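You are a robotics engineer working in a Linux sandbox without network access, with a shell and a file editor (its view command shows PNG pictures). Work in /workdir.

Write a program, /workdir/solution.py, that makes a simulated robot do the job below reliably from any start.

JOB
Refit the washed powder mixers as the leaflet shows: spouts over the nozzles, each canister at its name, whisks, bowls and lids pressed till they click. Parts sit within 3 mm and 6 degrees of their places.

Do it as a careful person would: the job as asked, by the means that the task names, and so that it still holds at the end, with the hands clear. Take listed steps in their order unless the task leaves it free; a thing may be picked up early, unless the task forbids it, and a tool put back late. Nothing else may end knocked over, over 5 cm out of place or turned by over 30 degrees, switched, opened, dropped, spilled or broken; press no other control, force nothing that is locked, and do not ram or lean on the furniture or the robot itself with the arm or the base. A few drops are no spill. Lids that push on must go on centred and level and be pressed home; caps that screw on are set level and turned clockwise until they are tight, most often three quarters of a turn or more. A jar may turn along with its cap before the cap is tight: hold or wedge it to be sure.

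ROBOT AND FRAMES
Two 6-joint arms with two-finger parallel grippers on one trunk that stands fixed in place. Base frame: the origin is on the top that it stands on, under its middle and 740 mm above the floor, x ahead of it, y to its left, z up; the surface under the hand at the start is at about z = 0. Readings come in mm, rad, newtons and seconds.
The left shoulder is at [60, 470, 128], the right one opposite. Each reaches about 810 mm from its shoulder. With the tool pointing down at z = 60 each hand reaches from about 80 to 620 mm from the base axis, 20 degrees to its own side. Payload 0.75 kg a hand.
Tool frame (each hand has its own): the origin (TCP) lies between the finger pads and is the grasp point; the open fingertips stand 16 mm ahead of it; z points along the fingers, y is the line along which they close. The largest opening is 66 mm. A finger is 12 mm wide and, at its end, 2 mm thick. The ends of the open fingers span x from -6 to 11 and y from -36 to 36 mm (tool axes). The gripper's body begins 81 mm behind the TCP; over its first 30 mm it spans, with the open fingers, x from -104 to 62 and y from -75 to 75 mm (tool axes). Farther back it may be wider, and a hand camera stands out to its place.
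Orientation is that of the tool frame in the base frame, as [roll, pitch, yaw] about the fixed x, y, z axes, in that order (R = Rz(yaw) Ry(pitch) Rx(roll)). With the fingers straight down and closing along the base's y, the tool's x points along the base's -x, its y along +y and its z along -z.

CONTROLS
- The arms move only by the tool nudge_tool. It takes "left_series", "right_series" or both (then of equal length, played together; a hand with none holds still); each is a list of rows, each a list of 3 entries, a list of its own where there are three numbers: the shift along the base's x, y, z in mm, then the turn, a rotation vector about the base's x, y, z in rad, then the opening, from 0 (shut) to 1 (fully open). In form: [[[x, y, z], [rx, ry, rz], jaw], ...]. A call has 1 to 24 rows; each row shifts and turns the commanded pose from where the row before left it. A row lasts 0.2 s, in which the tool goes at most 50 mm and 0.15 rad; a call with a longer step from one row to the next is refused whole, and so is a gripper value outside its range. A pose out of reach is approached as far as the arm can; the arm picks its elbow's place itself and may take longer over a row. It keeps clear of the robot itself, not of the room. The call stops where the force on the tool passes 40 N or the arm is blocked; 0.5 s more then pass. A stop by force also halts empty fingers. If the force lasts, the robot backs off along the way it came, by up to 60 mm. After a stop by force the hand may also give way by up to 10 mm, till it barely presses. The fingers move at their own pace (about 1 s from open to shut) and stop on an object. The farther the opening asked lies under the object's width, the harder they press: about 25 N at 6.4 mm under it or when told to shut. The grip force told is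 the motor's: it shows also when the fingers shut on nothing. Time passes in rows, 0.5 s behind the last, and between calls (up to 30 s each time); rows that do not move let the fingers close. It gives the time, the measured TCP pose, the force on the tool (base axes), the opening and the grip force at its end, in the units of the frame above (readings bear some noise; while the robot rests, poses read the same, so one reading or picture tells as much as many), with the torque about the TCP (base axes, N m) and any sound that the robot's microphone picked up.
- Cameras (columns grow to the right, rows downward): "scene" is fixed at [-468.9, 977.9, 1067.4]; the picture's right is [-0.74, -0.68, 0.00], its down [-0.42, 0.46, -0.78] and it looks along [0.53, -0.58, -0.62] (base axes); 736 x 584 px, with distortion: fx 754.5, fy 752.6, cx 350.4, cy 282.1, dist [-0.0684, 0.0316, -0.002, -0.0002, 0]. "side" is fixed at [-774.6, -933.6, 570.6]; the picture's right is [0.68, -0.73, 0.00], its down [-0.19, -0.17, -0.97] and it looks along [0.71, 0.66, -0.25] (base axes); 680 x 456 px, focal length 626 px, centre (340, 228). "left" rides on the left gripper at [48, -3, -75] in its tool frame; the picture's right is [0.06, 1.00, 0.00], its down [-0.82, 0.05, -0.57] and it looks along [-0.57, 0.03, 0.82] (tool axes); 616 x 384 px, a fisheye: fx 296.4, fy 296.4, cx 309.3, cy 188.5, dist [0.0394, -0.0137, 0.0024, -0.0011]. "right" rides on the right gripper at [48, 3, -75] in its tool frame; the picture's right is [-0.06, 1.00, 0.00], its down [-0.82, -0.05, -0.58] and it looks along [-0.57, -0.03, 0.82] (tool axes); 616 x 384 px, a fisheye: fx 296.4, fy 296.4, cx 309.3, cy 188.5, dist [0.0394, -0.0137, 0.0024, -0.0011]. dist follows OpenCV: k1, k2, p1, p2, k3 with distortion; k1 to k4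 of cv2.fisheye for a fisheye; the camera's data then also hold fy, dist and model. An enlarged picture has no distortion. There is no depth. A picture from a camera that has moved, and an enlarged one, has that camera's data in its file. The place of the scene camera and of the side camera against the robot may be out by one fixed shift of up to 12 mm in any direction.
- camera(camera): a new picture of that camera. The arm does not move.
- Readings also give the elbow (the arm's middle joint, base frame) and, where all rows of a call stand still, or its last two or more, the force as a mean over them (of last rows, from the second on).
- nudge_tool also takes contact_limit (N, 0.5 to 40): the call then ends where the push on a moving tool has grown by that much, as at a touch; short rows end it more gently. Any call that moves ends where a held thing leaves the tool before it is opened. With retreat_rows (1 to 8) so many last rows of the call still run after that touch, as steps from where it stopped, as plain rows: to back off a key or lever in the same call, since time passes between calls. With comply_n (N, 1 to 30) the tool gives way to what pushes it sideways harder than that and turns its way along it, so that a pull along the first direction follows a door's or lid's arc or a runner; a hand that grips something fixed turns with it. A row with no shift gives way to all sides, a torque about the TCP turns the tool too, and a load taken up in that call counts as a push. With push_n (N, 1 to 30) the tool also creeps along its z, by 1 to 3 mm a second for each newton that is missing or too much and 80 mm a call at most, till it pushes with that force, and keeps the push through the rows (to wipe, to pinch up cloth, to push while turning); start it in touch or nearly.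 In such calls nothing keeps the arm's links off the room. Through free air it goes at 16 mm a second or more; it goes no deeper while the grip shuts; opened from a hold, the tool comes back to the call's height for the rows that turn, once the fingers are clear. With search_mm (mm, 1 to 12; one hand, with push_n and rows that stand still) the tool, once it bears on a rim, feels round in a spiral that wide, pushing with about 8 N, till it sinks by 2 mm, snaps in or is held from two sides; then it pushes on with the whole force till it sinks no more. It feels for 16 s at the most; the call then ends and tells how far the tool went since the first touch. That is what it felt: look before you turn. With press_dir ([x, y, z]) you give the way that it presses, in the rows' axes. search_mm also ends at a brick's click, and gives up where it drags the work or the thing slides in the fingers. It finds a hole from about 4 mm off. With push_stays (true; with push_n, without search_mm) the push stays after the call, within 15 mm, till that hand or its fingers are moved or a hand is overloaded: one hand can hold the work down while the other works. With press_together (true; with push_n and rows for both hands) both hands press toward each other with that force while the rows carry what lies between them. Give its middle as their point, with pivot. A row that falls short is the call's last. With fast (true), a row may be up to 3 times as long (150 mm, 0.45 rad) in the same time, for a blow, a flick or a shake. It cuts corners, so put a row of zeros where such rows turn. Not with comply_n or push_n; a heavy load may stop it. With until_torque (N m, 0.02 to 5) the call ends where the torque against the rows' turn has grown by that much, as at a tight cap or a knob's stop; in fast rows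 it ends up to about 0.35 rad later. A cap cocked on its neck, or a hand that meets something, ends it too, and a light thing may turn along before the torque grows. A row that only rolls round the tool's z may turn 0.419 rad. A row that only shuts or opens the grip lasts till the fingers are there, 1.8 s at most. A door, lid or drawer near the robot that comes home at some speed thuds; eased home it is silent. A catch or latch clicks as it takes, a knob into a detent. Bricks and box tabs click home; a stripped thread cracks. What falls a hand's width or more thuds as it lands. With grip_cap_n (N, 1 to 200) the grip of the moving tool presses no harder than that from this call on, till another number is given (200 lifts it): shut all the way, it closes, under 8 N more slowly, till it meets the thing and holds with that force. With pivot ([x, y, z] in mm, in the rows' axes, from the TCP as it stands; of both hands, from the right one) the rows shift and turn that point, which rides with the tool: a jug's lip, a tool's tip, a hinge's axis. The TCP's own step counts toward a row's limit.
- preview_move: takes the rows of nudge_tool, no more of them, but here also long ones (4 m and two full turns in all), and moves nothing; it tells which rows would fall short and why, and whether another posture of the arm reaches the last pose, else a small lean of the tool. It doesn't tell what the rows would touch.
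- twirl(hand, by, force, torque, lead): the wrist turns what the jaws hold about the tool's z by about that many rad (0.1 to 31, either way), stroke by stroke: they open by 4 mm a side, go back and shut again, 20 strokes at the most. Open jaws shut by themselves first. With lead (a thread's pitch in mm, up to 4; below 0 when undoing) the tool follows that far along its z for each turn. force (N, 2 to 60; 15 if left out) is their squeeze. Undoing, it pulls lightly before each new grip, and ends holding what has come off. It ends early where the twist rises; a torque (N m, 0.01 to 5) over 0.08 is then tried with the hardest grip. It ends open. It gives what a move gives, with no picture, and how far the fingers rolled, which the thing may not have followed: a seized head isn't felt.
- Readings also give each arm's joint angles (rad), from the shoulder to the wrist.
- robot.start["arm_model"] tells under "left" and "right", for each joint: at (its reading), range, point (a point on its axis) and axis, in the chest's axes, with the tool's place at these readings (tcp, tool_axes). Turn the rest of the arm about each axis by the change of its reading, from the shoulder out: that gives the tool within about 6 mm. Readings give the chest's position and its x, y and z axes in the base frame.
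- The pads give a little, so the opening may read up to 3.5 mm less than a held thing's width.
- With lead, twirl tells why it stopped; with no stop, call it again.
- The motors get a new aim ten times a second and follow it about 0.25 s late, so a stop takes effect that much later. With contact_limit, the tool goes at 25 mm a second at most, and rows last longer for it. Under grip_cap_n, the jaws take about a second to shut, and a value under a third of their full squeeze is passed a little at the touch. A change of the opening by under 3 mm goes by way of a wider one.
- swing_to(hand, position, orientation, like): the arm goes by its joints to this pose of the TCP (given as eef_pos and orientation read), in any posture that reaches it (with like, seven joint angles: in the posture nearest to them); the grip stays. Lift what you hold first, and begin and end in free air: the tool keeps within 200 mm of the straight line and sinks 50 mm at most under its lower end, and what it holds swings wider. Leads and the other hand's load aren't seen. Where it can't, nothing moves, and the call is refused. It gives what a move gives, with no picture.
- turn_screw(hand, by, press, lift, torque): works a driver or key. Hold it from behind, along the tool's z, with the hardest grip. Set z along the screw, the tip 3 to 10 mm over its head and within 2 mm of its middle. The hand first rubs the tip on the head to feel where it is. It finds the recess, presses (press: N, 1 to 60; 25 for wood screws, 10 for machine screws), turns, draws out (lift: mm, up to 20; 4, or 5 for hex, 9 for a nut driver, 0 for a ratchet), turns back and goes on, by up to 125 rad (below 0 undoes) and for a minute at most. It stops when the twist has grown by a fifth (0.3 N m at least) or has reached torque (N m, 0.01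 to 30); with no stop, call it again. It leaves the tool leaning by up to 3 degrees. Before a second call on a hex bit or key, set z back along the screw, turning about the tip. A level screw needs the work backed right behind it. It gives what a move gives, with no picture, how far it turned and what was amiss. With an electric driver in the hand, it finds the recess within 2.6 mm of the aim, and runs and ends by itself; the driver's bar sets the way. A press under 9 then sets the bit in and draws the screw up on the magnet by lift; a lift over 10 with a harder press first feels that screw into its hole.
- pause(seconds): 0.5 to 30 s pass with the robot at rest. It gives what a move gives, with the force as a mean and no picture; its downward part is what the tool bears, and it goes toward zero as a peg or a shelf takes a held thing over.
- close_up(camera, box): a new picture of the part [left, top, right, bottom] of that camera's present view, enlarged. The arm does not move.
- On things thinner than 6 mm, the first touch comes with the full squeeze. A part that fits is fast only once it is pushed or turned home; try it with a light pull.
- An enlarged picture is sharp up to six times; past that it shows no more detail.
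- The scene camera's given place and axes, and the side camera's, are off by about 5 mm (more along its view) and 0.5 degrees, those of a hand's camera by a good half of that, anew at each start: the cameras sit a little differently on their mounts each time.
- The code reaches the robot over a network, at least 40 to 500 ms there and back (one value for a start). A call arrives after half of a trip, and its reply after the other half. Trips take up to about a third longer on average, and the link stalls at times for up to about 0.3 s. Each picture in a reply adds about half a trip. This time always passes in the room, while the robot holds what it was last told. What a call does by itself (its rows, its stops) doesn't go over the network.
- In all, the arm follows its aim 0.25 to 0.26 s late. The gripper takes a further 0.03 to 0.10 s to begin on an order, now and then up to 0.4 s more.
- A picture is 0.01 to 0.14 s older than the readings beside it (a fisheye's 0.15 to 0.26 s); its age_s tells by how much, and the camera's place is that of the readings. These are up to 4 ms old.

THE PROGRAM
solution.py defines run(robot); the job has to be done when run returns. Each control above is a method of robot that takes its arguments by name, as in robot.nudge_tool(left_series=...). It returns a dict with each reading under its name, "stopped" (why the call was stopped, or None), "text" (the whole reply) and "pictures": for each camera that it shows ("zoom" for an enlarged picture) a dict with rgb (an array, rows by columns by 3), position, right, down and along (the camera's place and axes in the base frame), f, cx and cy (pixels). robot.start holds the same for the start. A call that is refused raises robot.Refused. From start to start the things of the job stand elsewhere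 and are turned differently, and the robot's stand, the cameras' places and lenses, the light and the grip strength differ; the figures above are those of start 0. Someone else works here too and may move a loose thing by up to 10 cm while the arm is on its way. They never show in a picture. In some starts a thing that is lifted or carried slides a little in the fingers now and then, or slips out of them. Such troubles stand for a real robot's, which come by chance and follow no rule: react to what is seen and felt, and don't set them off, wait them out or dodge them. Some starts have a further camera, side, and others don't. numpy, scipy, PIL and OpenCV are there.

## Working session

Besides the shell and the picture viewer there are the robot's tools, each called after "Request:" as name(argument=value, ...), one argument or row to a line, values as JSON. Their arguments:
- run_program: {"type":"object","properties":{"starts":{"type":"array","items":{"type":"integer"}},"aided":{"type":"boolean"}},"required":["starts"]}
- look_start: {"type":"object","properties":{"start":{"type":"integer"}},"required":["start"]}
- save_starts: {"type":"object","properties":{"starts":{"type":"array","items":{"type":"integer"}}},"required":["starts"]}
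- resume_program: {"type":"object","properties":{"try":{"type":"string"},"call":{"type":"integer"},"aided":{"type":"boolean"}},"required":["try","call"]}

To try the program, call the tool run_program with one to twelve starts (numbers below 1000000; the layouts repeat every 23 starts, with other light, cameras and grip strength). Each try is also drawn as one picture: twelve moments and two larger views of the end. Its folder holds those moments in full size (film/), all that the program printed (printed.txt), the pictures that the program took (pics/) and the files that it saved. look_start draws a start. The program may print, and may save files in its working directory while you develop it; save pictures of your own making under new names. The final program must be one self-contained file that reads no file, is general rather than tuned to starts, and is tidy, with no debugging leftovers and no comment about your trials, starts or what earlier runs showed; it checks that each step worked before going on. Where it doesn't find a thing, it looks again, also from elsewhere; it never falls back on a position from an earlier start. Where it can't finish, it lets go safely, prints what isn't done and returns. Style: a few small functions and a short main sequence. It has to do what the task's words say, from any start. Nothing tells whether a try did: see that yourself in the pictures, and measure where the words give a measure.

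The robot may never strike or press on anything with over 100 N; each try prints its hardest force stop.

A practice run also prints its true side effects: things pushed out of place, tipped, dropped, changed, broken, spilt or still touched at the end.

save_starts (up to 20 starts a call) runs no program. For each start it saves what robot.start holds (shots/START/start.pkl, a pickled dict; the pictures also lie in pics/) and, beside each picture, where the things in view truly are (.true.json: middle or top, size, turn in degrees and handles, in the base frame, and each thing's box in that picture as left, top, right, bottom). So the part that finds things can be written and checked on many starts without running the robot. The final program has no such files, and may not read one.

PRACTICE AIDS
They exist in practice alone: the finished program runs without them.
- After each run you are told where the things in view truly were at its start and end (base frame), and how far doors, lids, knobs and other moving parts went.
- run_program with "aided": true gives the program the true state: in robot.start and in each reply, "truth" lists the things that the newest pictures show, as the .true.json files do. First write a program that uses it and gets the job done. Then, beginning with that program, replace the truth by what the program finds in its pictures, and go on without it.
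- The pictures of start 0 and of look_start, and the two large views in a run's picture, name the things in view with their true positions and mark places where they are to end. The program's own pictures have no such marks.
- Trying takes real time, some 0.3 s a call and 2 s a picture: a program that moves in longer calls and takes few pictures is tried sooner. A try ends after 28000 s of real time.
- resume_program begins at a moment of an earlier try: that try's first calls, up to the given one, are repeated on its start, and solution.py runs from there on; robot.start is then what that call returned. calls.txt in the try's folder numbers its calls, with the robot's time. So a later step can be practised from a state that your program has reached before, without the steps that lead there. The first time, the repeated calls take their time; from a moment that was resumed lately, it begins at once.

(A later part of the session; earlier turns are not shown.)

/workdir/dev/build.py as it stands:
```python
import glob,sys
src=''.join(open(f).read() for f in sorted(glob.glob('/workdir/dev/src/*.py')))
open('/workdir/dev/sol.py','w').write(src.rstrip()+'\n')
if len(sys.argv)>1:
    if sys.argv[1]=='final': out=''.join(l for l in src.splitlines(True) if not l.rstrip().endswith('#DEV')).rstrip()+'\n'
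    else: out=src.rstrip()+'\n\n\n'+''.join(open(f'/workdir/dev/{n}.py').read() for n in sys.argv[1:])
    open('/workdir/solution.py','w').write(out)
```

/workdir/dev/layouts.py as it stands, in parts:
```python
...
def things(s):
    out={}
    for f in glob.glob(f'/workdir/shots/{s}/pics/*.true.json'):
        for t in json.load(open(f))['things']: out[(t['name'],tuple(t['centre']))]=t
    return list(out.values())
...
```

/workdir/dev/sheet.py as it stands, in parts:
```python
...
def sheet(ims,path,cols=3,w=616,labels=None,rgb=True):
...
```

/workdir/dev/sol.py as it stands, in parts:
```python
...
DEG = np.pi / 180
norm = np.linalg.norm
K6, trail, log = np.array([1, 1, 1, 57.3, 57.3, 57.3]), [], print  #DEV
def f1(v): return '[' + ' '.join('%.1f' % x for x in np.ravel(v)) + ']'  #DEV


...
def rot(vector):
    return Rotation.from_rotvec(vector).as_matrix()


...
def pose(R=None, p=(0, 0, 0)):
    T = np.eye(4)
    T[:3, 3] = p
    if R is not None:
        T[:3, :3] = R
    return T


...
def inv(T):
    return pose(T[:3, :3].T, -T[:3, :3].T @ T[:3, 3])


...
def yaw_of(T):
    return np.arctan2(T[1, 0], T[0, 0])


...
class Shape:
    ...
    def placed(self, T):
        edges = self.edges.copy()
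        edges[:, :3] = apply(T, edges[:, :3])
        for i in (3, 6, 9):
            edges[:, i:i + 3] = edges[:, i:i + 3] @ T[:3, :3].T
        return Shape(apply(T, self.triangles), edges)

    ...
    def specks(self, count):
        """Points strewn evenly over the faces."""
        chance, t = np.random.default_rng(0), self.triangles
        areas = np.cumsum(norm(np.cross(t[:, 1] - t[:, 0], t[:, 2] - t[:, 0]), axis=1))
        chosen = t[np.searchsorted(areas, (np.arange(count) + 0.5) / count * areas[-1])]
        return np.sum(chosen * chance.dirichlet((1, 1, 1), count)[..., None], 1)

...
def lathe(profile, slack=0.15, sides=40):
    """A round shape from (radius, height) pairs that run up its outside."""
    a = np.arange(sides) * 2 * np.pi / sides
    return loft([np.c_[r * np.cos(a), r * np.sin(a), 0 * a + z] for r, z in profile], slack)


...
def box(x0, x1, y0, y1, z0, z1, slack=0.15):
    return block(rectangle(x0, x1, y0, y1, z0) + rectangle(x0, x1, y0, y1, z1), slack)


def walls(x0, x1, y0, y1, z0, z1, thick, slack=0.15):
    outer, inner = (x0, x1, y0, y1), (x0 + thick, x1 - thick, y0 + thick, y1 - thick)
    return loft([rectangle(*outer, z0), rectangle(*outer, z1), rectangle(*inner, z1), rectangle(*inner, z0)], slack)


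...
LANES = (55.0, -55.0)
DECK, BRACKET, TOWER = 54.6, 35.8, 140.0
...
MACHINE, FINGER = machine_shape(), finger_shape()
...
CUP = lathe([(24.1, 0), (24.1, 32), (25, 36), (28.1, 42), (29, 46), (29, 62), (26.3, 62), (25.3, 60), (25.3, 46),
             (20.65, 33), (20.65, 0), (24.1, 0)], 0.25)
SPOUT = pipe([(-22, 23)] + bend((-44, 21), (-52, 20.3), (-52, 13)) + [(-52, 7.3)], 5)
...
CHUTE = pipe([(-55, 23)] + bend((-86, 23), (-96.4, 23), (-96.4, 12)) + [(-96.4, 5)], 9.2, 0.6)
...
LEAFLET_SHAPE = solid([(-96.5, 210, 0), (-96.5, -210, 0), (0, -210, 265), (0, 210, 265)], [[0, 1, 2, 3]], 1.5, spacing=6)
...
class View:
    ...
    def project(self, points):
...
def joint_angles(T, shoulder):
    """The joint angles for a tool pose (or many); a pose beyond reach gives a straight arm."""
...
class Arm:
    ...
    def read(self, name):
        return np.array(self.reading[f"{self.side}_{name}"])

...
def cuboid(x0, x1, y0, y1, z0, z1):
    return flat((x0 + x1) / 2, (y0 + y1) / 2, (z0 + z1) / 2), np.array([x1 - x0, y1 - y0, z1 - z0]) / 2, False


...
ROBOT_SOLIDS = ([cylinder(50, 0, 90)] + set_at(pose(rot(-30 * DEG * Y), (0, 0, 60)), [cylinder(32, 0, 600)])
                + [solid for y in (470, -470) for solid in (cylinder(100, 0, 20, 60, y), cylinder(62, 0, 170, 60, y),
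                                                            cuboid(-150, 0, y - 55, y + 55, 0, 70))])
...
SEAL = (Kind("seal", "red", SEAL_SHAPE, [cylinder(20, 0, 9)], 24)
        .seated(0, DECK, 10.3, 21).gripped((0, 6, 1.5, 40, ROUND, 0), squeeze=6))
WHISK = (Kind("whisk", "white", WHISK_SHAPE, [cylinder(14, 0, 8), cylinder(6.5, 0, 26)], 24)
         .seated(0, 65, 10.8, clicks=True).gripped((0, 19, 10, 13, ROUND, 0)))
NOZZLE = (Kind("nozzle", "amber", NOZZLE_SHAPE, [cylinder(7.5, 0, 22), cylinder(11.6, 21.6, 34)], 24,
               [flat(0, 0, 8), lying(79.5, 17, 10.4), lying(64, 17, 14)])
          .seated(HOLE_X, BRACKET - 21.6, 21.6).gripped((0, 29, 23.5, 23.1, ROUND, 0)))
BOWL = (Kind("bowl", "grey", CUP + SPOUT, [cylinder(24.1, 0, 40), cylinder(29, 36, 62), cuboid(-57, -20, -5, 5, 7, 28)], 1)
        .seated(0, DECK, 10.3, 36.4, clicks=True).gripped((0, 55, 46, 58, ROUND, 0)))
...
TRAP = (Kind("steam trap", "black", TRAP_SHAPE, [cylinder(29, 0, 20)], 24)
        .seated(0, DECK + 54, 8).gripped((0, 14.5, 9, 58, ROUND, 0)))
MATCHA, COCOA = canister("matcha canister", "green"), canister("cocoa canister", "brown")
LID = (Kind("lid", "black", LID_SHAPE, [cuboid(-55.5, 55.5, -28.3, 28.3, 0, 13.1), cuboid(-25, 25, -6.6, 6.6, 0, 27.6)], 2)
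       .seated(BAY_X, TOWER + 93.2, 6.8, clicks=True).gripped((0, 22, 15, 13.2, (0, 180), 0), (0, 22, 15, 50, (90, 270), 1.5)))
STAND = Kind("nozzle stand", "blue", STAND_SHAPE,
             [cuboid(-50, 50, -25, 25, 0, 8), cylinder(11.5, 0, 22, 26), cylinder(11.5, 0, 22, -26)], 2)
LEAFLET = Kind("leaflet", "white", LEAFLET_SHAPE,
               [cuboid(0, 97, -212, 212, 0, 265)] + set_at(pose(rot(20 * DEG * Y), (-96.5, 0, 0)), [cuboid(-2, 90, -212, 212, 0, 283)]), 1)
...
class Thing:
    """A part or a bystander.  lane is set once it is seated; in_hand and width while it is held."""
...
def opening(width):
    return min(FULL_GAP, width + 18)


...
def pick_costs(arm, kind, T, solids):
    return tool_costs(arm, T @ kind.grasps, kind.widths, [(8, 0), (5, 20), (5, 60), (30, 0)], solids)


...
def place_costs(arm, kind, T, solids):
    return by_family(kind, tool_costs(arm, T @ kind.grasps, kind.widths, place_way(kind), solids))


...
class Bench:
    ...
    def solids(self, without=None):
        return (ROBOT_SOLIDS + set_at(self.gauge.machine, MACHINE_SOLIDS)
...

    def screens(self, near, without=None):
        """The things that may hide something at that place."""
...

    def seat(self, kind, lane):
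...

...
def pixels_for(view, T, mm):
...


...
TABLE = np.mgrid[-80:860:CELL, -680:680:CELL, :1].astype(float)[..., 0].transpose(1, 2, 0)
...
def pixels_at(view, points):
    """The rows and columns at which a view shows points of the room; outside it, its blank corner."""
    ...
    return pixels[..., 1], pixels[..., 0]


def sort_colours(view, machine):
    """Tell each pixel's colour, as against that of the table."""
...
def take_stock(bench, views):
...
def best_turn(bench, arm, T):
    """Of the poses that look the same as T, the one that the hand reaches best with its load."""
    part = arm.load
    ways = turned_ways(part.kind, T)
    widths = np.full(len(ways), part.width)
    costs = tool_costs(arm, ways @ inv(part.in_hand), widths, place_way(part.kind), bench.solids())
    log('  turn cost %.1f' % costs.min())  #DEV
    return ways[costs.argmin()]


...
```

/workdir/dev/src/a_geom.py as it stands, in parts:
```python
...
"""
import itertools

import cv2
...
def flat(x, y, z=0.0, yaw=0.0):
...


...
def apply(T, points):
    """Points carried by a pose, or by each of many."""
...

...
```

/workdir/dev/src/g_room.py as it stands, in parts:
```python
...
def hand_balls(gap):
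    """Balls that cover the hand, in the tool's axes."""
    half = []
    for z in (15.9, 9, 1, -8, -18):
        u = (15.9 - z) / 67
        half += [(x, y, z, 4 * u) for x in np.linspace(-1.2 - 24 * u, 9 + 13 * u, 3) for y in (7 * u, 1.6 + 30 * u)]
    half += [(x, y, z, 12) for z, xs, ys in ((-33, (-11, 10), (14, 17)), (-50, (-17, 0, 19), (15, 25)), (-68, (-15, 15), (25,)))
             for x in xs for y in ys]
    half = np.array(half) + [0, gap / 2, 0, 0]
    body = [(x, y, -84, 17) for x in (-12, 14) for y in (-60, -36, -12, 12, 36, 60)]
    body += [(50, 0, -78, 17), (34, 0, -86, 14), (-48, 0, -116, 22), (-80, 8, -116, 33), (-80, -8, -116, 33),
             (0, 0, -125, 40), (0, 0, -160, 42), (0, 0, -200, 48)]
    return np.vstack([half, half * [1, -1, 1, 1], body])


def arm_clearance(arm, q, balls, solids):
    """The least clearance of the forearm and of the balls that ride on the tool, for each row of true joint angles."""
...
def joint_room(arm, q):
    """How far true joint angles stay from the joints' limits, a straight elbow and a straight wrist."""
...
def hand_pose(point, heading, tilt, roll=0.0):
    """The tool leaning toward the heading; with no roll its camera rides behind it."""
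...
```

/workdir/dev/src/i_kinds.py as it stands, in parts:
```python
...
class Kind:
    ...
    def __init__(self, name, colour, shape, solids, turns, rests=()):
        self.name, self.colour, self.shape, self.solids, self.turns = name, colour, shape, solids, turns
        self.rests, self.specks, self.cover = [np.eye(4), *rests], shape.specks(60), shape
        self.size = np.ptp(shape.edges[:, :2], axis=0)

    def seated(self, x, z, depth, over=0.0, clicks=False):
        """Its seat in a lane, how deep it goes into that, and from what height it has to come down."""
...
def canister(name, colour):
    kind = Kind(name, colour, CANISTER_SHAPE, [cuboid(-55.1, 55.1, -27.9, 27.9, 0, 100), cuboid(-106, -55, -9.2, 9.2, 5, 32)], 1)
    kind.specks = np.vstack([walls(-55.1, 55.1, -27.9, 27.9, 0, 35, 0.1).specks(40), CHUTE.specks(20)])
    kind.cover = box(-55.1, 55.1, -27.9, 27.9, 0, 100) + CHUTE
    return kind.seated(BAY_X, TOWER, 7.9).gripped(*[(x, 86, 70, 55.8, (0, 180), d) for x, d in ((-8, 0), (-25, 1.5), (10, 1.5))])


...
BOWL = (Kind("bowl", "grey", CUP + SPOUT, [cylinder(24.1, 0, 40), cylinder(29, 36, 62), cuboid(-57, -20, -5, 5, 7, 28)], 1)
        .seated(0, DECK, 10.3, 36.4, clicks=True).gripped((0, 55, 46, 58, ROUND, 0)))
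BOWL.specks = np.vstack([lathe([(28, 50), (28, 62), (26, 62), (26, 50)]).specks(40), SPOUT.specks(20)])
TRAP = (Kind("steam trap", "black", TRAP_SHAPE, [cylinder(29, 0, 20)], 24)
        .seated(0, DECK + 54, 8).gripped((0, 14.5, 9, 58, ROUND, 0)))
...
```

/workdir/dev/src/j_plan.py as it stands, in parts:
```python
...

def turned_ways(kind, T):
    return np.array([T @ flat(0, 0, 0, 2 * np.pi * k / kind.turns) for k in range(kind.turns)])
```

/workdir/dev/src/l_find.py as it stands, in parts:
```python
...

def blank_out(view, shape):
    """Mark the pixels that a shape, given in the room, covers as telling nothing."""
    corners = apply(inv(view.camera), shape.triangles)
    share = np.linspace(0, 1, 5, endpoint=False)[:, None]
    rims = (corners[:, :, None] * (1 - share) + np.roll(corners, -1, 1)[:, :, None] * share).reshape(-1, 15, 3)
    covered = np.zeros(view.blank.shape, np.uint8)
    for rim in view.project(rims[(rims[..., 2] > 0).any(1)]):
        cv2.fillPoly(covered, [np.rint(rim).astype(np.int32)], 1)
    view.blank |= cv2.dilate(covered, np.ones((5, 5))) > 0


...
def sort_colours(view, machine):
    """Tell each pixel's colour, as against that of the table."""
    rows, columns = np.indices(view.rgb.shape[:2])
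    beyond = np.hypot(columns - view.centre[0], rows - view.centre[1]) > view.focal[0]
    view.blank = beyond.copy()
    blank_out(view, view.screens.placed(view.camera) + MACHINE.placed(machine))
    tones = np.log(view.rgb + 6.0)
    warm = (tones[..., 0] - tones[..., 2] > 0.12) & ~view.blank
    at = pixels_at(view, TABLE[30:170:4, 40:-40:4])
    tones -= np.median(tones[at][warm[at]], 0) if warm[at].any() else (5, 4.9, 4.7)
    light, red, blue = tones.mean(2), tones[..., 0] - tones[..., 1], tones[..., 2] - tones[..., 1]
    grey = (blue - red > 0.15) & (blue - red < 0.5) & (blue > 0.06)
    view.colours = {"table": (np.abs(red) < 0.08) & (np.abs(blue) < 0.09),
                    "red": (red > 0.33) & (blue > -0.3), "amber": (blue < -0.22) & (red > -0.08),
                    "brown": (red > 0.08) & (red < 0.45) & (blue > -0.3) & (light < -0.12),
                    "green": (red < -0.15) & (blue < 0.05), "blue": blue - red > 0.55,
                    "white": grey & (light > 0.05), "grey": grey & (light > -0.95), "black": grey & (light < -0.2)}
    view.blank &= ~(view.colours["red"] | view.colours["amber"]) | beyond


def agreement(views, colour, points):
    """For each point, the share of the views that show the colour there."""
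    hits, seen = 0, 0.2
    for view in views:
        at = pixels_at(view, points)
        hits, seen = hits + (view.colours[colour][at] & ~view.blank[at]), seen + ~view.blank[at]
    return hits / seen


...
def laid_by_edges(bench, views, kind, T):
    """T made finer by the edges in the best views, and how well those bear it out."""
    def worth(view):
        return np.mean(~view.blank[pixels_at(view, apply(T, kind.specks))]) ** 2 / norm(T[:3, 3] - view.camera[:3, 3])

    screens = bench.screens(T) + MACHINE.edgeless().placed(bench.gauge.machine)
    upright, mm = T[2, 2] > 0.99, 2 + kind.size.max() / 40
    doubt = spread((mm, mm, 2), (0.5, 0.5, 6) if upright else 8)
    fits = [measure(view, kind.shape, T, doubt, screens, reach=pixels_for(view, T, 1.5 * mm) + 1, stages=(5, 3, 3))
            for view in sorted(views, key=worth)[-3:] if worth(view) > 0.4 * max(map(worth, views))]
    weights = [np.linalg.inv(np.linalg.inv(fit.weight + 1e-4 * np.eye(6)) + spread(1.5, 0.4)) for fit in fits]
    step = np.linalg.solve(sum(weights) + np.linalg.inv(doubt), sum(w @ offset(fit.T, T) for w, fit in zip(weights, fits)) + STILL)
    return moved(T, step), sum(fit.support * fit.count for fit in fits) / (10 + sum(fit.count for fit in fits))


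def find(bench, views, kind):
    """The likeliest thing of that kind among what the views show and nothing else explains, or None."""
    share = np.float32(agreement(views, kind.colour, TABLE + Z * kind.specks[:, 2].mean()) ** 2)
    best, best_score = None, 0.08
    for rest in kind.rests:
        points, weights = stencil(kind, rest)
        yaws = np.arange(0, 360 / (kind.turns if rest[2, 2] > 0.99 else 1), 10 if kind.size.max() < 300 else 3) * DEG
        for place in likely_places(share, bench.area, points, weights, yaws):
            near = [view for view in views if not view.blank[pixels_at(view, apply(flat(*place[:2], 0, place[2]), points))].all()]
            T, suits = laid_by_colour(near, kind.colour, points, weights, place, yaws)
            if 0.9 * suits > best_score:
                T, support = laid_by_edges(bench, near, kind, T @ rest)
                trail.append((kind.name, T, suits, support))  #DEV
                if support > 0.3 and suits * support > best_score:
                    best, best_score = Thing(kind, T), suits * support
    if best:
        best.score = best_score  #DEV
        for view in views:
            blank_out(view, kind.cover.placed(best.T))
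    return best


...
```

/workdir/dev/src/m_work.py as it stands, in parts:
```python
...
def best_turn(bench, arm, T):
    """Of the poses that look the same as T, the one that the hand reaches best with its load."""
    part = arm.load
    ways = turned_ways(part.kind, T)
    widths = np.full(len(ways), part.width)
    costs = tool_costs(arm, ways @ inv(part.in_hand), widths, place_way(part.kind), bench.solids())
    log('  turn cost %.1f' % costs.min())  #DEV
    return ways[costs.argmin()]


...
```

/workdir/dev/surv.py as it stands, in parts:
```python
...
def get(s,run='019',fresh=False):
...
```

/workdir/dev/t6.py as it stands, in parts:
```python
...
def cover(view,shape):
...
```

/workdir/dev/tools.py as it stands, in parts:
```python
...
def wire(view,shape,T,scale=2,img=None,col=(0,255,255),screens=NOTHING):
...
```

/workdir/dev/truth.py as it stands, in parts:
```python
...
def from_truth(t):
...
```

```bash
cd /workdir; python3 - <<'E'
p='dev/src/i_kinds.py'; s=open(p).read()
s=s.replace('''        self.rests, self.specks, self.cover = [np.eye(4), *rests], shape.specks(60), shape
        self.size = np.ptp(shape.edges[:, :2], axis=0)
''','''        self.rests, self.size = [np.eye(4), *rests], np.ptp(shape.edges[:, :2], axis=0)
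        self.known_by(shape, shape, turns)

    def known_by(self, coloured, body, body_turns, spout=None):
        """The faces that show its colour, and its body, which so many turns leave the same but for the spout."""
        self.specks, self.body, self.body_turns, self.spout = coloured.specks(60), body, body_turns, spout
        return self
''')
s=s.replace('''    kind.specks = np.vstack([walls(-55.1, 55.1, -27.9, 27.9, 0, 35, 0.1).specks(40), CHUTE.specks(20)])
    kind.cover = box(-55.1, 55.1, -27.9, 27.9, 0, 100) + CHUTE
''','''    kind.known_by(walls(-55.1, 55.1, -27.9, 27.9, 0, 35, 0.1), box(-55.1, 55.1, -27.9, 27.9, 0, 100), 2, CHUTE)
''')
s=s.replace('''BOWL.specks = np.vstack([lathe([(28, 50), (28, 62), (26, 62), (26, 50)]).specks(40), SPOUT.specks(20)])
''','')
s=s.replace('''        .seated(0, DECK, 10.3, 36.4''','''        .known_by(lathe([(28, 50), (28, 62), (26, 62), (26, 50)]), CUP, 36, SPOUT)
        .seated(0, DECK, 10.3, 36.4''')
open(p,'w').write(s)
p='dev/src/l_find.py'; s=open(p).read()
s=s.replace("(kind.turns if rest[2, 2] > 0.99 else 1)","(kind.body_turns if rest[2, 2] > 0.99 else 1)")
s=s.replace('''        for view in views:
            blank_out(view, kind.cover.placed(best.T))
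    return best
''','''        best.T = with_spout(bench, views, kind, best.T) if kind.spout else best.T
        for view in views:
            blank_out(view, (kind.body + kind.shape).placed(best.T))
    return best
''')
s=s.replace('''def find(bench''','''def with_spout(bench, views, kind, T):
    """T turned so that the spout lies where the views show its colour beside the body."""
    beside = [copy.copy(view) for view in views]
    for view in beside:
        view.blank = view.blank.copy()
        blank_out(view, kind.body.placed(T))
    ways = turned_ways(T, kind.body_turns)
    T = ways[np.mean(agreement(beside, kind.colour, apply(ways, kind.spout.specks(30))) ** 2, 1).argmax()]
    return laid_by_edges(bench, views, kind, T)[0]


def find(bench''')
open(p,'w').write(s)
p='dev/src/j_plan.py'; s=open(p).read()
s=s.replace('''def turned_ways(kind, T):
    return np.array([T @ flat(0, 0, 0, 2 * np.pi * k / kind.turns) for k in range(kind.turns)])''','''def turned_ways(T, turns):
    return np.array([T @ flat(0, 0, 0, 2 * np.pi * k / turns) for k in range(turns)])''')
open(p,'w').write(s)
p='dev/src/m_work.py'; s=open(p).read()
s=s.replace("turned_ways(part.kind, T)","turned_ways(T, part.kind.turns)")
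open(p,'w').write(s)
p='dev/src/a_geom.py'; s=open(p).read()
s=s.replace("import itertools\n","import copy\nimport itertools\n")
open(p,'w').write(s)
E
python3 dev/build.py; export OMP_NUM_THREADS=1 OPENBLAS_NUM_THREADS=1; (python3 dev/t7.py 1,2,3,4,7,8 > /tmp/a.txt &  python3 dev/t7.py 10,11,13,16,19,22 > /tmp/b.txt; wait); cat /tmp/a.txt /tmp/b.txt | cut -d' ' -f1-5,10,11
```

```text
1 14s le70 ma40 co20 bo56 bo54
2 12s le59 ma43 co19 bo54 bo45
3 16s le39 ma37 co14 bo53 bo50
4 16s le60 ma33(6/-0)!! co19(5/-180)!! bo58 bo56
7 13s le46 ma38 co18 bo66 bo49
8 15s le76 ma31 co10(5/-3)!! bo51 bo46
10 16s le77 ma42(5/-1)!! co22 bo55 bo54
11 17s le63(7/1)!! ma34(8/-0)!! co23(10/1)!! bo45(8/-0)!! bo43(7/-0)!!
13 14s le79 ma37(6/-0)!! co15(6/-1)!! bo50 bo47
16 15s le44 ma45 co24(11/-1)!! bo61 bo54(6/-1)!!
19 15s le44(44/-0)!! ma36 co17(9/-0)!! bo55 bo50
22 14s le51 ma40 co22 bo54 bo53
```

```bash
cd /workdir; cat > dev/t8.py <<'E'
from surv import *
ims=[]
for s,P,c in ((4,(212,453,20),'brown'),(8,None,'brown')):
    b,V=get(s)
    if P is None:
        from layouts import things
        P=[t['centre'] for t in things(s) if t['name']=='cocoa canister'][0][:2]+[20]
    P=np.array(P,float)
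    for v in V: sort_colours(v,b.gauge.machine)
    W=[v for v in V if not v.blank[pixels_at(v,P+np.array([[0,0,0],[20,0,0],[-20,0,0],[0,20,0],[0,-20,0]]))].all()][:5]
    A=[];B=[]
    for v in W:
        p=v.project(apply(inv(v.camera),P)); M=np.array([[1.2,0,120-1.2*p[0]],[0,1.2,120-1.2*p[1]]]); m=np.dstack([v.colours[c]*255,v.colours[c]*255,v.blank*255]).astype(np.uint8)
        A.append(cv2.warpAffine(v.rgb,M,(240,240))); B.append(cv2.warpAffine(m,M,(240,240)))
    for L in(A,B): ims+=L+[L[0]*0]*(5-len(L))
sheet(ims,'pics/a.png',cols=5,w=200)
E
rm -f pics/a.png; python3 dev/t8.py
```

```text
(no output)
```

View /workdir/pics/a.png

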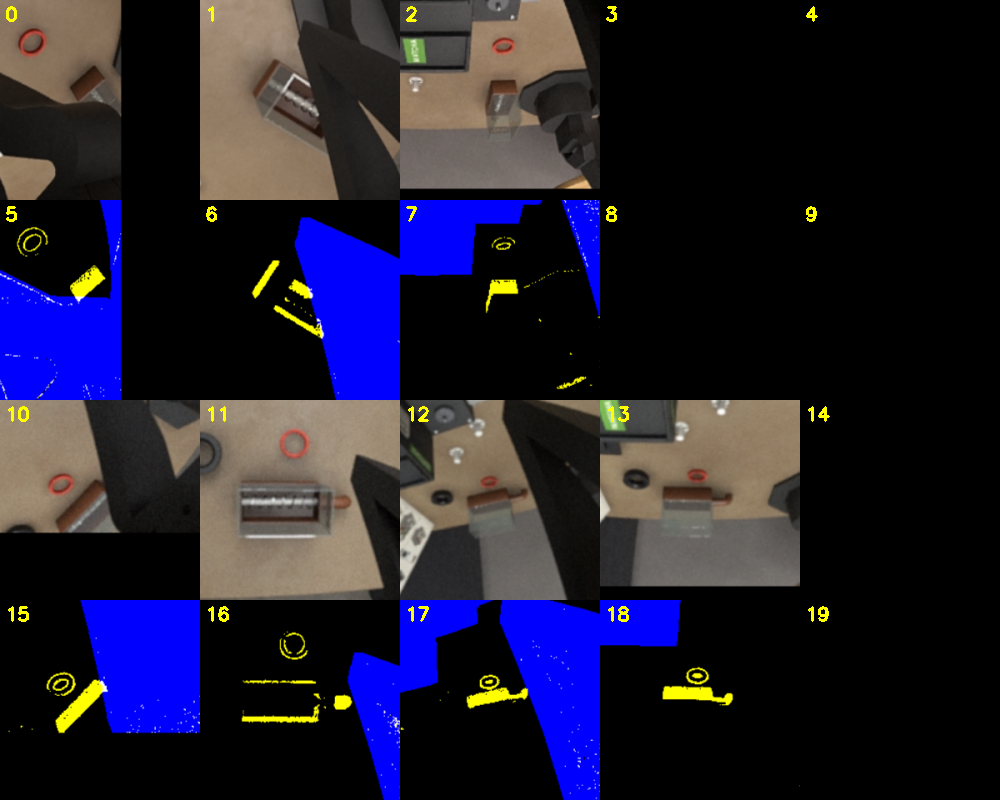

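```bash
cd /workdir; python3 - <<'E'
p='dev/src/l_find.py'; s=open(p).read()
i=s.index('def with_spout'); j=s.index('def find(bench')
s=s[:i]+'''def with_spout(bench, views, kind, T):
    """T turned so that the spout lies where the views show its colour beside the body, and not where they show none."""
    ways, votes = turned_ways(T, kind.body_turns), 0
    for view in views:
        at = pixels_at(view, apply(ways, kind.spout.specks(30)))
        votes += np.sum((view.colours[kind.colour][at] - 0.35) * ~(view.blank | covered(view, kind.body.placed(T)))[at], 1)
    return laid_by_edges(bench, views, kind, ways[votes.argmax()])[0]


'''+s[j:]
s=s.replace('''def blank_out(view, shape):
    """Mark the pixels that a shape, given in the room, covers as telling nothing."""''','''def covered(view, shape):
    """The pixels that a shape, given in the room, covers."""''')
s=s.replace('''    covered = np.zeros(view.blank.shape, np.uint8)
''','''    mask = np.zeros(view.rgb.shape[:2], np.uint8)
''').replace("cv2.fillPoly(covered,","cv2.fillPoly(mask,").replace("    view.blank |= cv2.dilate(covered, np.ones((5, 5))) > 0","    return cv2.dilate(mask, np.ones((5, 5))) > 0")
s=s.replace('''    view.blank = beyond.copy()
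    blank_out(view, view.screens.placed(view.camera) + MACHINE.placed(machine))
''','''    view.blank = beyond | covered(view, view.screens.placed(view.camera) + MACHINE.placed(machine))
''')
s=s.replace('''    view.blank &= ~(view.colours["red"] | view.colours["amber"]) | beyond
''','''    view.blank &= ~((view.colours["red"] | view.colours["amber"]) & (light > -0.7)) | beyond
''')
s=s.replace("            blank_out(view, (kind.body + kind.shape).placed(best.T))","            view.blank |= covered(view, (kind.body + kind.shape).placed(best.T))")
s=s.replace('''    """Tell each pixel's colour, as against that of the table."""''','''    """Tell each pixel's colour, as against that of the table.  Blank pixels tell nothing."""''')
s=s.replace("reach=pixels_for(view, T, 1.5 * mm) + 1","reach=pixels_for(view, T, 1.5 * mm + 30 * (kind is LEAFLET)) + 1")
open(p,'w').write(s)
p='dev/src/a_geom.py'; s=open(p).read()
s=s.replace("import copy\n","")
open(p,'w').write(s)
E
python3 dev/build.py; export OMP_NUM_THREADS=1 OPENBLAS_NUM_THREADS=1; (python3 dev/t7.py 1,2,3,4,7,8 > /tmp/a.txt &  python3 dev/t7.py 10,11,13,16,19,22 > /tmp/b.txt; wait); cat /tmp/a.txt /tmp/b.txt; python3 - <<'E'
import sys; sys.path.insert(0,'dev')
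from layouts import things
for s in range(23):
    for t in things(s):
        if 'leaflet' in t['name']: print(s,t['centre'],t['yaw'],t['size'])
E
```

```text
1 15s le70 ma40 co20 li69 li64 st44 st40 bo56 bo54 no45 no34 no54 se49 se48 wh66 wh51 wall 788 [692.6 283.8]
2 14s le58 ma43 co19 li64 li47 st38(6/0)!! st38 bo54 bo45 no35 no21 no50 se48 se45 wh51 wh45 wall 740 [627.6 411.4]
3 15s le40 ma37 co14 li64 li59 st43 st39 bo53 bo50 no59 no44 no54 se46 se26 wh61 wh52 wall 788 [647.3 278.9]
4 15s le59 ma33(6/-0)!! co19(5/0)!! li64 li59 st37 st28 bo58 bo56 no39 no35 no55 se48 se44 wh61 wh51 wall 740 [628.0 391.3]
7 14s le46 ma38 co18 li69 li65 st48 st40 bo66 bo49 no40 no35 no54 se50 se43 wh63 wh50 wall 732 [638.7 362.2]
8 13s le76 ma31 co11 li64 li59 st47 st38 bo51 bo46 no40 no37 no52 se44 se44 wh64 wh64 wall 784 [664.1 341.8]
10 14s le77 ma42(5/-1)!! co22 li65 li62 st48 st39 bo55 bo54 no32 no32 no57 se50 se48 wh71 wh52 wall 736 [630.4 290.9]
11 15s le63(7/1)!! ma34(8/-0)!! co23(10/1)!! li66(10/1)!! li64(9/0)!! st34(10/0)!! st30(10/0)!! bo45(8/-0)!! bo43(7/-0)!! no34(8/0)!! no28(8/0)!! no42(9/0)!! se45(9/0)!! se39(10/0)!! wh59(10/0)!! wh48(9/0)!! wall 780 [674.8 328.8]
13 16s le79 ma37(6/-0)!! co15(6/-1)!! li66(6/-1)!! li63 st45(5/0)!! st43(7/0)!! bo50 bo47 no32 no31 no47 se48 se47 wh49 wh27(5/0)!! wall 736 [634.6 318.4]
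16 14s le61 ma45 co23(11/-1)!! li67(7/-0)!! li64(11/-1)!! st43(10/0)!! st42(7/0)!! bo61 bo54(6/-1)!! no62 no59(3/5)!! no57 se51(7/0)!! se47(9/0)!! wh60(10/0)!! wh34(9/0)!! wall 792 [691.8 387.4]
19 14s le59(7/-0)!! ma36 co16(9/-0)!! li60(6/-1)!! li59 st43(7/0)!! st40 bo55 bo50 no37 no36 no53 se48(7/0)!! se47(6/0)!! wh68(6/0)!! wh59 wall 788 [685.5 343.2]
22 12s le51 ma40 co22 li70 li65 st39 st39 bo54 bo53 no39 no32 no52 se52 se48 wh56 wh51 wall 740 [631.0 370.4]
9 [679.0, 331.0, 133.0] -87.0 [420.0, 193.0, 265.0]
10 [629.0, 295.0, 133.0] -90.0 [420.0, 193.0, 265.0]
11 [682.0, 328.0, 133.0] -90.0 [420.0, 193.0, 265.0]
15 [611.0, 245.0, 133.0] -91.0 [420.0, 193.0, 265.0]
19 [679.0, 345.0, 133.0] -90.0 [420.0, 193.0, 265.0]
21 [629.0, 395.0, 133.0] -90.0 [420.0, 193.0, 265.0]
```

```bash
cd /workdir; cat > dev/t8.py <<'E'
from surv import *
import sol
ims=[]
for s in (2,3,16):
    b,V=get(s); old=sol.STOCK; sol.STOCK=(LEAFLET,); take_stock(b,V); T=b.things[0].T
    for v in (V[5],V[6],V[13]):
        ims.append(wire(v,LEAFLET_SHAPE,inv(v.camera)@T,1))
sheet(ims,'pics/a.png',cols=3,w=400)
E
rm -f pics/a.png; python3 dev/t8.py
```

```text
(no output)
```

View /workdir/pics/a.png

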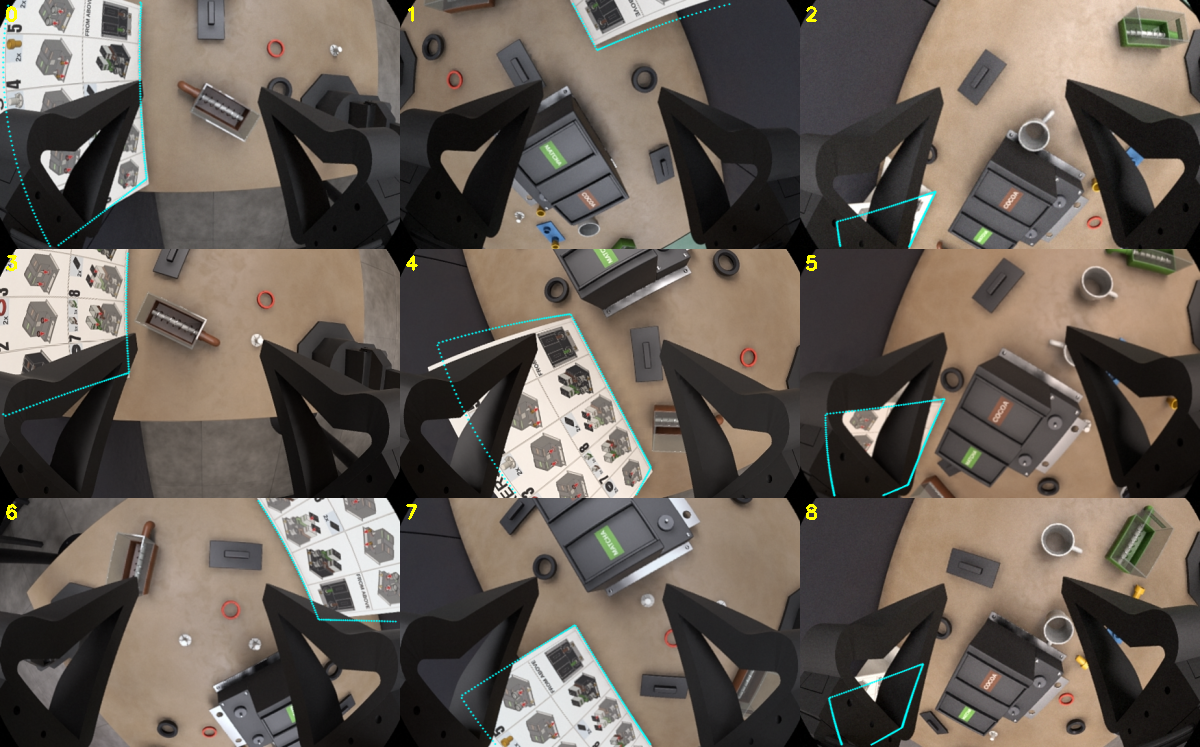

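```bash
cd /workdir
cat > dev/mock.py <<'E'
"""a bench from the truth, for offline planning"""
from surv import *; from truth import from_truth; from layouts import things,AM
LEAF={1:(692,284),2:(627,411),3:(647,275),4:(628,391),7:(638,362),8:(664,342),13:(634,318),16:(690,387),22:(631,370)}
_b=get(1)[0]
def mock(s):
    b=pickle.loads(pickle.dumps(_b)); m=np.mean(AM[s],0); b.gauge.machine=flat(m[0],m[1]); b.things=[]
    for a in b.arms: a.errors[:]=0
    for t in things(s):
        k,T=from_truth(t)
        if k is STAND: T=T@flat(0,0,0,np.pi/2)
        if k is NOZZLE and t['tilt']>30:
            bb,V=get(s); take_stock(bb,V); T=min((x.T for x in bb.things if x.kind is NOZZLE),key=lambda U:norm(U[:2,3]-T[:2,3]))
        b.things.append(Thing(k,T))
    if not any(t.kind is LEAFLET for t in b.things): b.things.append(Thing(LEAFLET,flat(*LEAF.get(s,(660,380)))))
    b.wall=cuboid(b.things[-1].T[0,3]+100 if b.things[-1].kind is LEAFLET else 750,1500,-1000,1000,0,1000)
    return b
E
cat > dev/t9.py <<'E'
from mock import *
import time
for s in map(int,sys.argv[1].split(',')):
    b=mock(s); out=[]; t0=time.time()
    for k in (SEAL,WHISK,NOZZLE,BOWL,TRAP,MATCHA,COCOA,LID):
        P=[t for t in b.things if t.kind is k]; L={MATCHA:[55],COCOA:[-55]}.get(k,LANES); txt=[]
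        for p in P:
            so=b.solids(p)+[b.wall]; pk=np.array([pick_costs(a,k,p.T,so)+k.dislike for a in b.arms])
            d=[(pk+[place_costs(a,k,b.seat(k,y),so) for a in b.arms]).min() for y in L]
            txt.append('%.0f:'%pk.min()+'/'.join('%.0f'%x for x in d))
        for p,y in zip(P,L): p.T=b.seat(k,y)
        out.append(k.name[:2]+' '+' '.join(txt))
    print(s,'%.0fs'%(time.time()-t0),' | '.join(out).replace('inf','X'))
E
export OMP_NUM_THREADS=1 OPENBLAS_NUM_THREADS=1; (python3 dev/t9.py 0,1,2,3,4,5,6,7,8,9,10,11 > /tmp/a.txt &  python3 dev/t9.py 12,13,14,15,16,17,18,19,20,21,22 > /tmp/b.txt; wait); cat /tmp/a.txt /tmp/b.txt
python3 - <<'E'
import sys; sys.path.insert(0,'dev')
from surv import *
for s in (1,8):
    b,V=get(s)
    for v in V:
        t=np.log(v.rgb+6.0); at=pixels_at(v,TABLE[30:170:4,40:-40:4]); w=(t[...,0]-t[...,2]>0.12)&(t.mean(2)>4)
        print(f1(np.exp(np.median(t[at][w[at]],0))),end='')
    print()
E
```

```text
0 7s se 0:1/1 0:1/1 | wh 0:0/0 0:0/0 | no 0:1/1 0:1/1 | bo 0:10/0 0:6/0 | st 0:0/0 0:0/0 | ma 0:X | co 0:2 | li 0:X/6 0:1/2
1 6s se 0:1/2 0:1/2 | wh 0:0/1 X:X/X | no 4:5/5 0:1/1 | bo 0:0/0 0:0/0 | st 0:0/1 0:0/1 | ma 0:2 | co 0:X | li 1:X/1 0:2/X
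2 6s se 0:1/1 0:1/1 | wh 0:0/0 0:0/0 | no 1:2/1 0:1/1 | bo 0:1/0 0:1/0 | st 1:1/1 0:0/0 | ma 0:X | co 0:2 | li 0:X/2 0:0/2
3 6s se 0:1/1 0:1/1 | wh 0:0/0 0:0/0 | no 1:1/1 0:1/1 | bo 0:4/0 0:0/0 | st X:X/X 0:0/1 | ma 0:6 | co 0:5 | li 0:4/1 0:1/8
4 7s se 0:1/1 0:1/1 | wh 0:0/0 0:0/0 | no 0:1/1 0:1/1 | bo 0:X/X 0:1/0 | st 0:0/0 0:0/0 | ma 0:X | co 0:2 | li 0:X/3 0:0/2
5 9s se 0:1/1 0:1/1 | wh 0:0/0 0:0/0 | no 0:1/1 0:1/1 | bo 0:0/0 0:0/0 | st 0:0/1 2:2/2 | ma 0:3 | co 0:X | li 1:X/1 0:1/X
6 8s se 0:1/1 0:1/1 | wh 0:0/0 0:0/0 | no 0:1/1 0:1/1 | bo 0:X/0 0:2/0 | st X:X/X 0:0/0 | ma 0:X | co 0:2 | li 4:X/4 0:1/3
7 8s se 0:1/1 0:1/1 | wh 3:3/3 0:0/0 | no 0:1/1 0:1/1 | bo 0:1/0 0:1/0 | st 0:0/0 0:0/0 | ma 0:X | co 0:3 | li 0:X/2 0:0/2
8 8s se 0:1/1 X:X/X | wh 0:0/0 0:0/0 | no 0:1/1 0:1/1 | bo 0:1/0 0:1/0 | st 0:0/1 0:0/1 | ma 0:X | co 0:X | li X:X/X 0:1/5
9 9s se 0:1/1 0:1/1 | wh 0:0/0 0:0/0 | no 0:1/1 0:1/1 | bo 0:0/0 0:0/0 | st 3:4/4 0:0/1 | ma 0:5 | co 0:X | li 0:4/1 0:2/4
10 7s se 0:1/1 0:1/2 | wh 0:0/0 0:0/1 | no 0:1/1 0:1/1 | bo 0:0/0 0:0/0 | st 0:0/1 0:0/1 | ma 0:1 | co 0:X | li 0:3/0 0:2/5
11 7s se 0:1/1 0:1/1 | wh 0:0/0 0:0/0 | no 0:1/1 0:1/1 | bo 0:X/0 0:0/0 | st 0:0/1 0:0/1 | ma 0:3 | co 0:5 | li 1:5/2 0:2/5
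12 8s se 0:1/1 0:1/1 | wh 0:0/0 0:0/0 | no 0:1/1 0:1/1 | bo 0:1/0 0:2/0 | st 0:0/0 0:0/1 | ma 0:X | co 0:3 | li 0:11/2 0:1/4
13 6s se 0:1/1 0:1/1 | wh 0:0/0 0:0/0 | no 0:1/1 0:1/1 | bo 0:X/2 0:1/0 | st 0:0/1 0:0/0 | ma 0:X | co 0:1 | li 3:4/3 0:0/2
14 6s se 0:1/1 0:1/1 | wh 7:7/7 0:0/0 | no 0:1/1 0:1/1 | bo 0:X/4 0:2/0 | st 0:0/0 0:0/0 | ma 0:X | co 0:2 | li 0:X/2 0:0/3
15 6s se 0:1/1 0:1/1 | wh 0:0/0 0:0/0 | no 0:1/1 0:1/1 | bo 0:0/0 0:0/0 | st 0:0/0 0:0/1 | ma 0:2 | co 0:X | li 0:2/0 0:3/5
16 8s se 0:1/1 0:1/1 | wh 0:0/0 0:0/0 | no 1:1/1 12:15/13 | bo 0:X/0 0:1/0 | st 7:7/7 0:0/0 | ma 0:X | co 0:2 | li 0:9/3 0:0/3
17 8s se 1:2/2 0:1/1 | wh 0:0/0 0:0/0 | no 0:1/1 0:1/1 | bo 0:0/0 0:0/0 | st 0:0/0 0:0/1 | ma 0:1 | co 0:X | li 0:2/0 0:2/7
18 8s se 0:1/1 0:1/1 | wh 0:0/0 0:0/0 | no 0:1/1 0:1/1 | bo 0:0/0 0:1/0 | st 0:0/1 0:0/1 | ma 0:X | co 0:4 | li 1:X/1 0:1/5
19 6s se 0:1/1 0:1/1 | wh 0:0/0 0:0/0 | no 0:1/1 0:1/1 | bo 0:0/0 0:1/0 | st X:X/X 0:0/1 | ma 0:X | co 0:3 | li 0:X/2 0:1/4
20 7s se 0:1/1 0:1/1 | wh 0:0/0 0:0/0 | no 0:1/1 0:1/1 | bo 0:1/0 0:1/0 | st 0:0/0 0:0/0 | ma 0:X | co 0:2 | li 0:4/2 0:0/2
21 7s se 0:1/1 0:1/1 | wh 0:0/0 4:4/4 | no 0:1/1 0:1/1 | bo 0:1/0 0:1/0 | st 0:0/0 1:2/2 | ma 0:X | co 0:1 | li 0:11/2 0:0/3
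22 7s se 0:1/1 0:1/1 | wh 0:0/0 0:0/0 | no 9:9/9 0:1/1 | bo 0:1/1 0:0/0 | st 0:0/0 0:1/1 | ma 0:X | co 0:8 | li 5:5/6 0:1/3
[168.0 147.0 126.0][190.0 167.0 144.0][155.0 133.0 111.0][185.0 159.0 135.0][183.0 159.0 136.0][163.0 141.0 120.0][174.0 149.0 126.0][135.0 114.0 92.0][126.0 106.0 86.0][143.0 122.0 99.0][146.0 125.0 102.0][151.0 130.0 108.0][152.0 132.0 110.0][164.0 143.0 118.0]
[157.0 141.0 120.0][160.0 144.0 124.0][143.0 126.0 106.0][160.0 142.0 121.0][153.0 138.0 118.0][161.0 143.0 120.0][151.0 133.0 111.0][145.0 127.0 102.0][153.0 133.0 106.0][164.0 143.0 115.0][157.0 138.0 111.0][162.0 144.0 118.0][171.0 151.0 126.0][152.0 134.0 110.0]
```

```bash
cd /workdir; cat > dev/t10.py <<'E'
from mock import *
ims=[]
for s,k in ((1,WHISK),(3,TRAP),(6,TRAP),(8,SEAL),(8,LID),(19,TRAP),(16,NOZZLE),(22,NOZZLE),(14,WHISK),(16,TRAP)):
    b=mock(s); order=(SEAL,WHISK,NOZZLE,BOWL,TRAP,MATCHA,COCOA,LID)
    b.things=[t for t in b.things if t.kind not in order[:order.index(k)]]
    def cost(p,so): return np.array([pick_costs(a,k,p.T,so)+k.dislike for a in b.arms]).min()
    p=max([t for t in b.things if t.kind is k],key=lambda p:cost(p,b.solids(p)))
    near=[(t.kind.name,f1(t.T[:2,3])) for t in b.things if t is not p and norm(t.T[:2,3]-p.T[:2,3])<90]
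    print(s,k.name,f1(p.T[:3,3]),'M',f1(b.gauge.machine[:2,3]),'L',f1([t for t in b.things if t.kind is LEAFLET][0].T[:2,3]),near)
    al=b.things; r={}
    for t in al:
        if t is p or norm(t.T[:2,3]-p.T[:2,3])>400: continue
        b.things=[x for x in al if x is not t]; r[t.kind.name]=min(r.get(t.kind.name,99),cost(p,b.solids(p)))
    b.things=al; print('   now %.1f'%cost(p,b.solids(p)),'no wall/robot %.1f'%cost(p,b.solids(p)[len(ROBOT_SOLIDS):]),{n:round(float(c),1) for n,c in r.items() if c<min(99,cost(p,b.solids(p))-.5)})
E
python3 dev/t10.py
```

```text
1 whisk [552.0 8.0 0.0] M [307.1 -50.0] L [692.0 284.0] []
   now inf no wall/robot inf {'leaflet': 6.7}
3 steam trap [548.0 5.0 0.0] M [318.4 -1.2] L [647.0 275.0] []
   now inf no wall/robot inf {}
6 steam trap [548.0 103.0 0.0] M [306.5 36.1] L [660.0 380.0] []
   now inf no wall/robot inf {'leaflet': 1.1}
8 seal [578.0 67.0 0.0] M [316.2 2.1] L [664.0 342.0] []
   now inf no wall/robot inf {'leaflet': 1.9}
8 lid [590.0 -43.0 0.0] M [316.2 2.1] L [664.0 342.0] []
   now inf no wall/robot inf {}
19 steam trap [563.0 -14.0 0.0] M [315.9 3.6] L [679.0 345.0] []
   now inf no wall/robot inf {}
16 nozzle [231.9 -259.6 7.1] M [311.2 44.7] L [690.0 387.0] [('nozzle stand', '[224.0 -205.0]')]
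   now 11.6 no wall/robot 11.6 {'matcha canister': 1.1}
22 nozzle [200.0 -80.0 0.0] M [257.9 12.3] L [631.0 370.0] [('nozzle', '[142.0 -50.0]'), ('nozzle stand', '[124.0 -41.0]')]
   now 8.5 no wall/robot 8.5 {}
14 whisk [470.0 15.0 0.0] M [254.6 44.0] L [660.0 380.0] []
   now 6.7 no wall/robot 6.7 {}
16 steam trap [572.0 35.0 0.0] M [311.2 44.7] L [690.0 387.0] []
   now 7.0 no wall/robot 7.0 {'leaflet': 4.4}
```

```bash
cd /workdir; python3 - <<'E'
p='dev/src/g_room.py'; s=open(p).read()
s=s.replace('''    body = [(x, y, -84, 17) for x in (-12, 14) for y in (-60, -36, -12, 12, 36, 60)]
''','''    body = [(x, y, -96, 17) for x in (-12, 14) for y in (-60, -36, -12, 12, 36, 60)]
    body += [(x, y, -87, 7) for x in (-20, 0, 20) for y in (-69, 69)]
''')
open(p,'w').write(s)
E
python3 dev/build.py; cat > dev/t11.py <<'E'
from mock import *
for s,k in ((1,WHISK),(3,TRAP),(6,TRAP),(8,SEAL),(8,LID),(19,TRAP),(22,NOZZLE),(14,WHISK),(16,TRAP)):
    b=mock(s); order=(SEAL,WHISK,NOZZLE,BOWL,TRAP,MATCHA,COCOA,LID)
    b.things=[t for t in b.things if t.kind not in order[:order.index(k)]]
    def cost(p,so): return np.array([pick_costs(a,k,p.T,so)+k.dislike for a in b.arms]).min()
    p=max([t for t in b.things if t.kind is k],key=lambda p:cost(p,b.solids(p))); so=b.solids(p)+[b.wall]
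    x,h,floor,w={WHISK:(0,19,10,13),TRAP:(0,14.5,9,58),SEAL:(0,6,1.5,40),LID:(0,22,15,13.2),NOZZLE:(0,29,23.5,23.1)}[k]
    print(s,k.name,'yaw %.0f'%(yaw_of(p.T)/DEG),'cost %.1f'%cost(p,so),end=': ')
    for cross in (0,10,20,30,'free'):
        C=[(hd,l,c) for hd in range(0,360,5) for l in range(-60,61,5) for c in ((-cross,cross) if cross!='free' else range(-50,51,10))]
        G=np.array([flat(*p.T[:2,3],h)@pose(rot(Z*hd*DEG)@rot(X*c*DEG))@hand_pose((0,0,0),0,l*DEG)@flat(-3.5,0,min(14,(h-floor-5*np.sin(abs(l)*DEG))/np.cos(l*DEG))-15.9) for hd,l,c in C])
        best=(-99,)
        for a in b.arms:
            q=joint_angles(G,a.shoulder); ok=np.nonzero(joint_room(a,q)>0)[0]
            if not len(ok): continue
            B=hand_balls(opening(w) if cross!='free' else 0); B=B[B[:,2]<-25]
            c=arm_clearance(a,q[ok],B,so); i=c.argmax(); best=max(best,(round(c[i]),a.side[0],*C[ok[i]]))
        print(cross,best,end=' ')
    print()
E
python3 dev/t11.py
```

```text
1 whisk yaw 174 cost inf: 0 (3, 'r', 90, 45, 0) 10 (6, 'r', 85, 50, 10) 20 (11, 'l', 330, 20, -20) 30 (15, 'r', 35, 25, 30) free (16, 'r', 335, -15, 40) 
3 steam trap yaw -93 cost inf: 0 (-5, 'r', 95, 60, 0) 10 (-3, 'r', 90, 55, 10) 20 (0, 'r', 110, 60, -20) 30 (3, 'r', 310, -35, 30) free (12, 'r', 40, 25, 40) 
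6 steam trap yaw -82 cost inf: 0 (7, 'l', 335, 5, 0) 10 (3, 'l', 355, 5, -10) 20 (-1, 'l', 40, 5, -20) 30 (0, 'l', 55, -10, -30) free (10, 'l', 85, -35, -30) 
8 seal yaw -87 cost inf: 0 (-1, 'l', 340, 20, 0) 10 (2, 'l', 270, 15, 10) 20 (-2, 'l', 255, 20, 20) 30 (-6, 'l', 55, 0, -30) free (7, 'l', 345, 20, 0) 
8 lid yaw 124 cost inf: 0 (33, 'r', 90, 45, 0) 10 (30, 'r', 80, 45, 10) 20 (33, 'r', 35, 25, 20) 30 (30, 'r', 340, 0, 30) free (36, 'r', 320, -10, 30) 
19 steam trap yaw -67 cost inf: 0 (12, 'r', 95, 55, 0) 10 (9, 'r', 85, 50, 10) 20 (12, 'r', 30, 20, 20) 30 (13, 'r', 20, 15, 30) free (22, 'r', 30, 20, 40) 
22 nozzle yaw 41 cost 8.5: 0 (25, 'r', 65, 55, 0) 10 (27, 'r', 10, 20, 10) 20 (30, 'r', 15, 20, 20) 30 (31, 'r', 355, 25, 30) free (32, 'r', 25, 45, 30) 
14 whisk yaw -146 cost 6.1: 0 (16, 'l', 235, 45, 0) 10 (21, 'l', 40, -35, -10) 20 (22, 'l', 25, -30, -20) 30 (18, 'l', 10, -25, -30) free (26, 'l', 310, 10, -40) 
16 steam trap yaw -124 cost 6.9: 0 (19, 'l', 270, 40, 0) 10 (20, 'l', 280, 40, -10) 20 (23, 'l', 330, 20, -20) 30 (15, 'l', 10, 0, -30) free (26, 'l', 330, 20, -20) 
```

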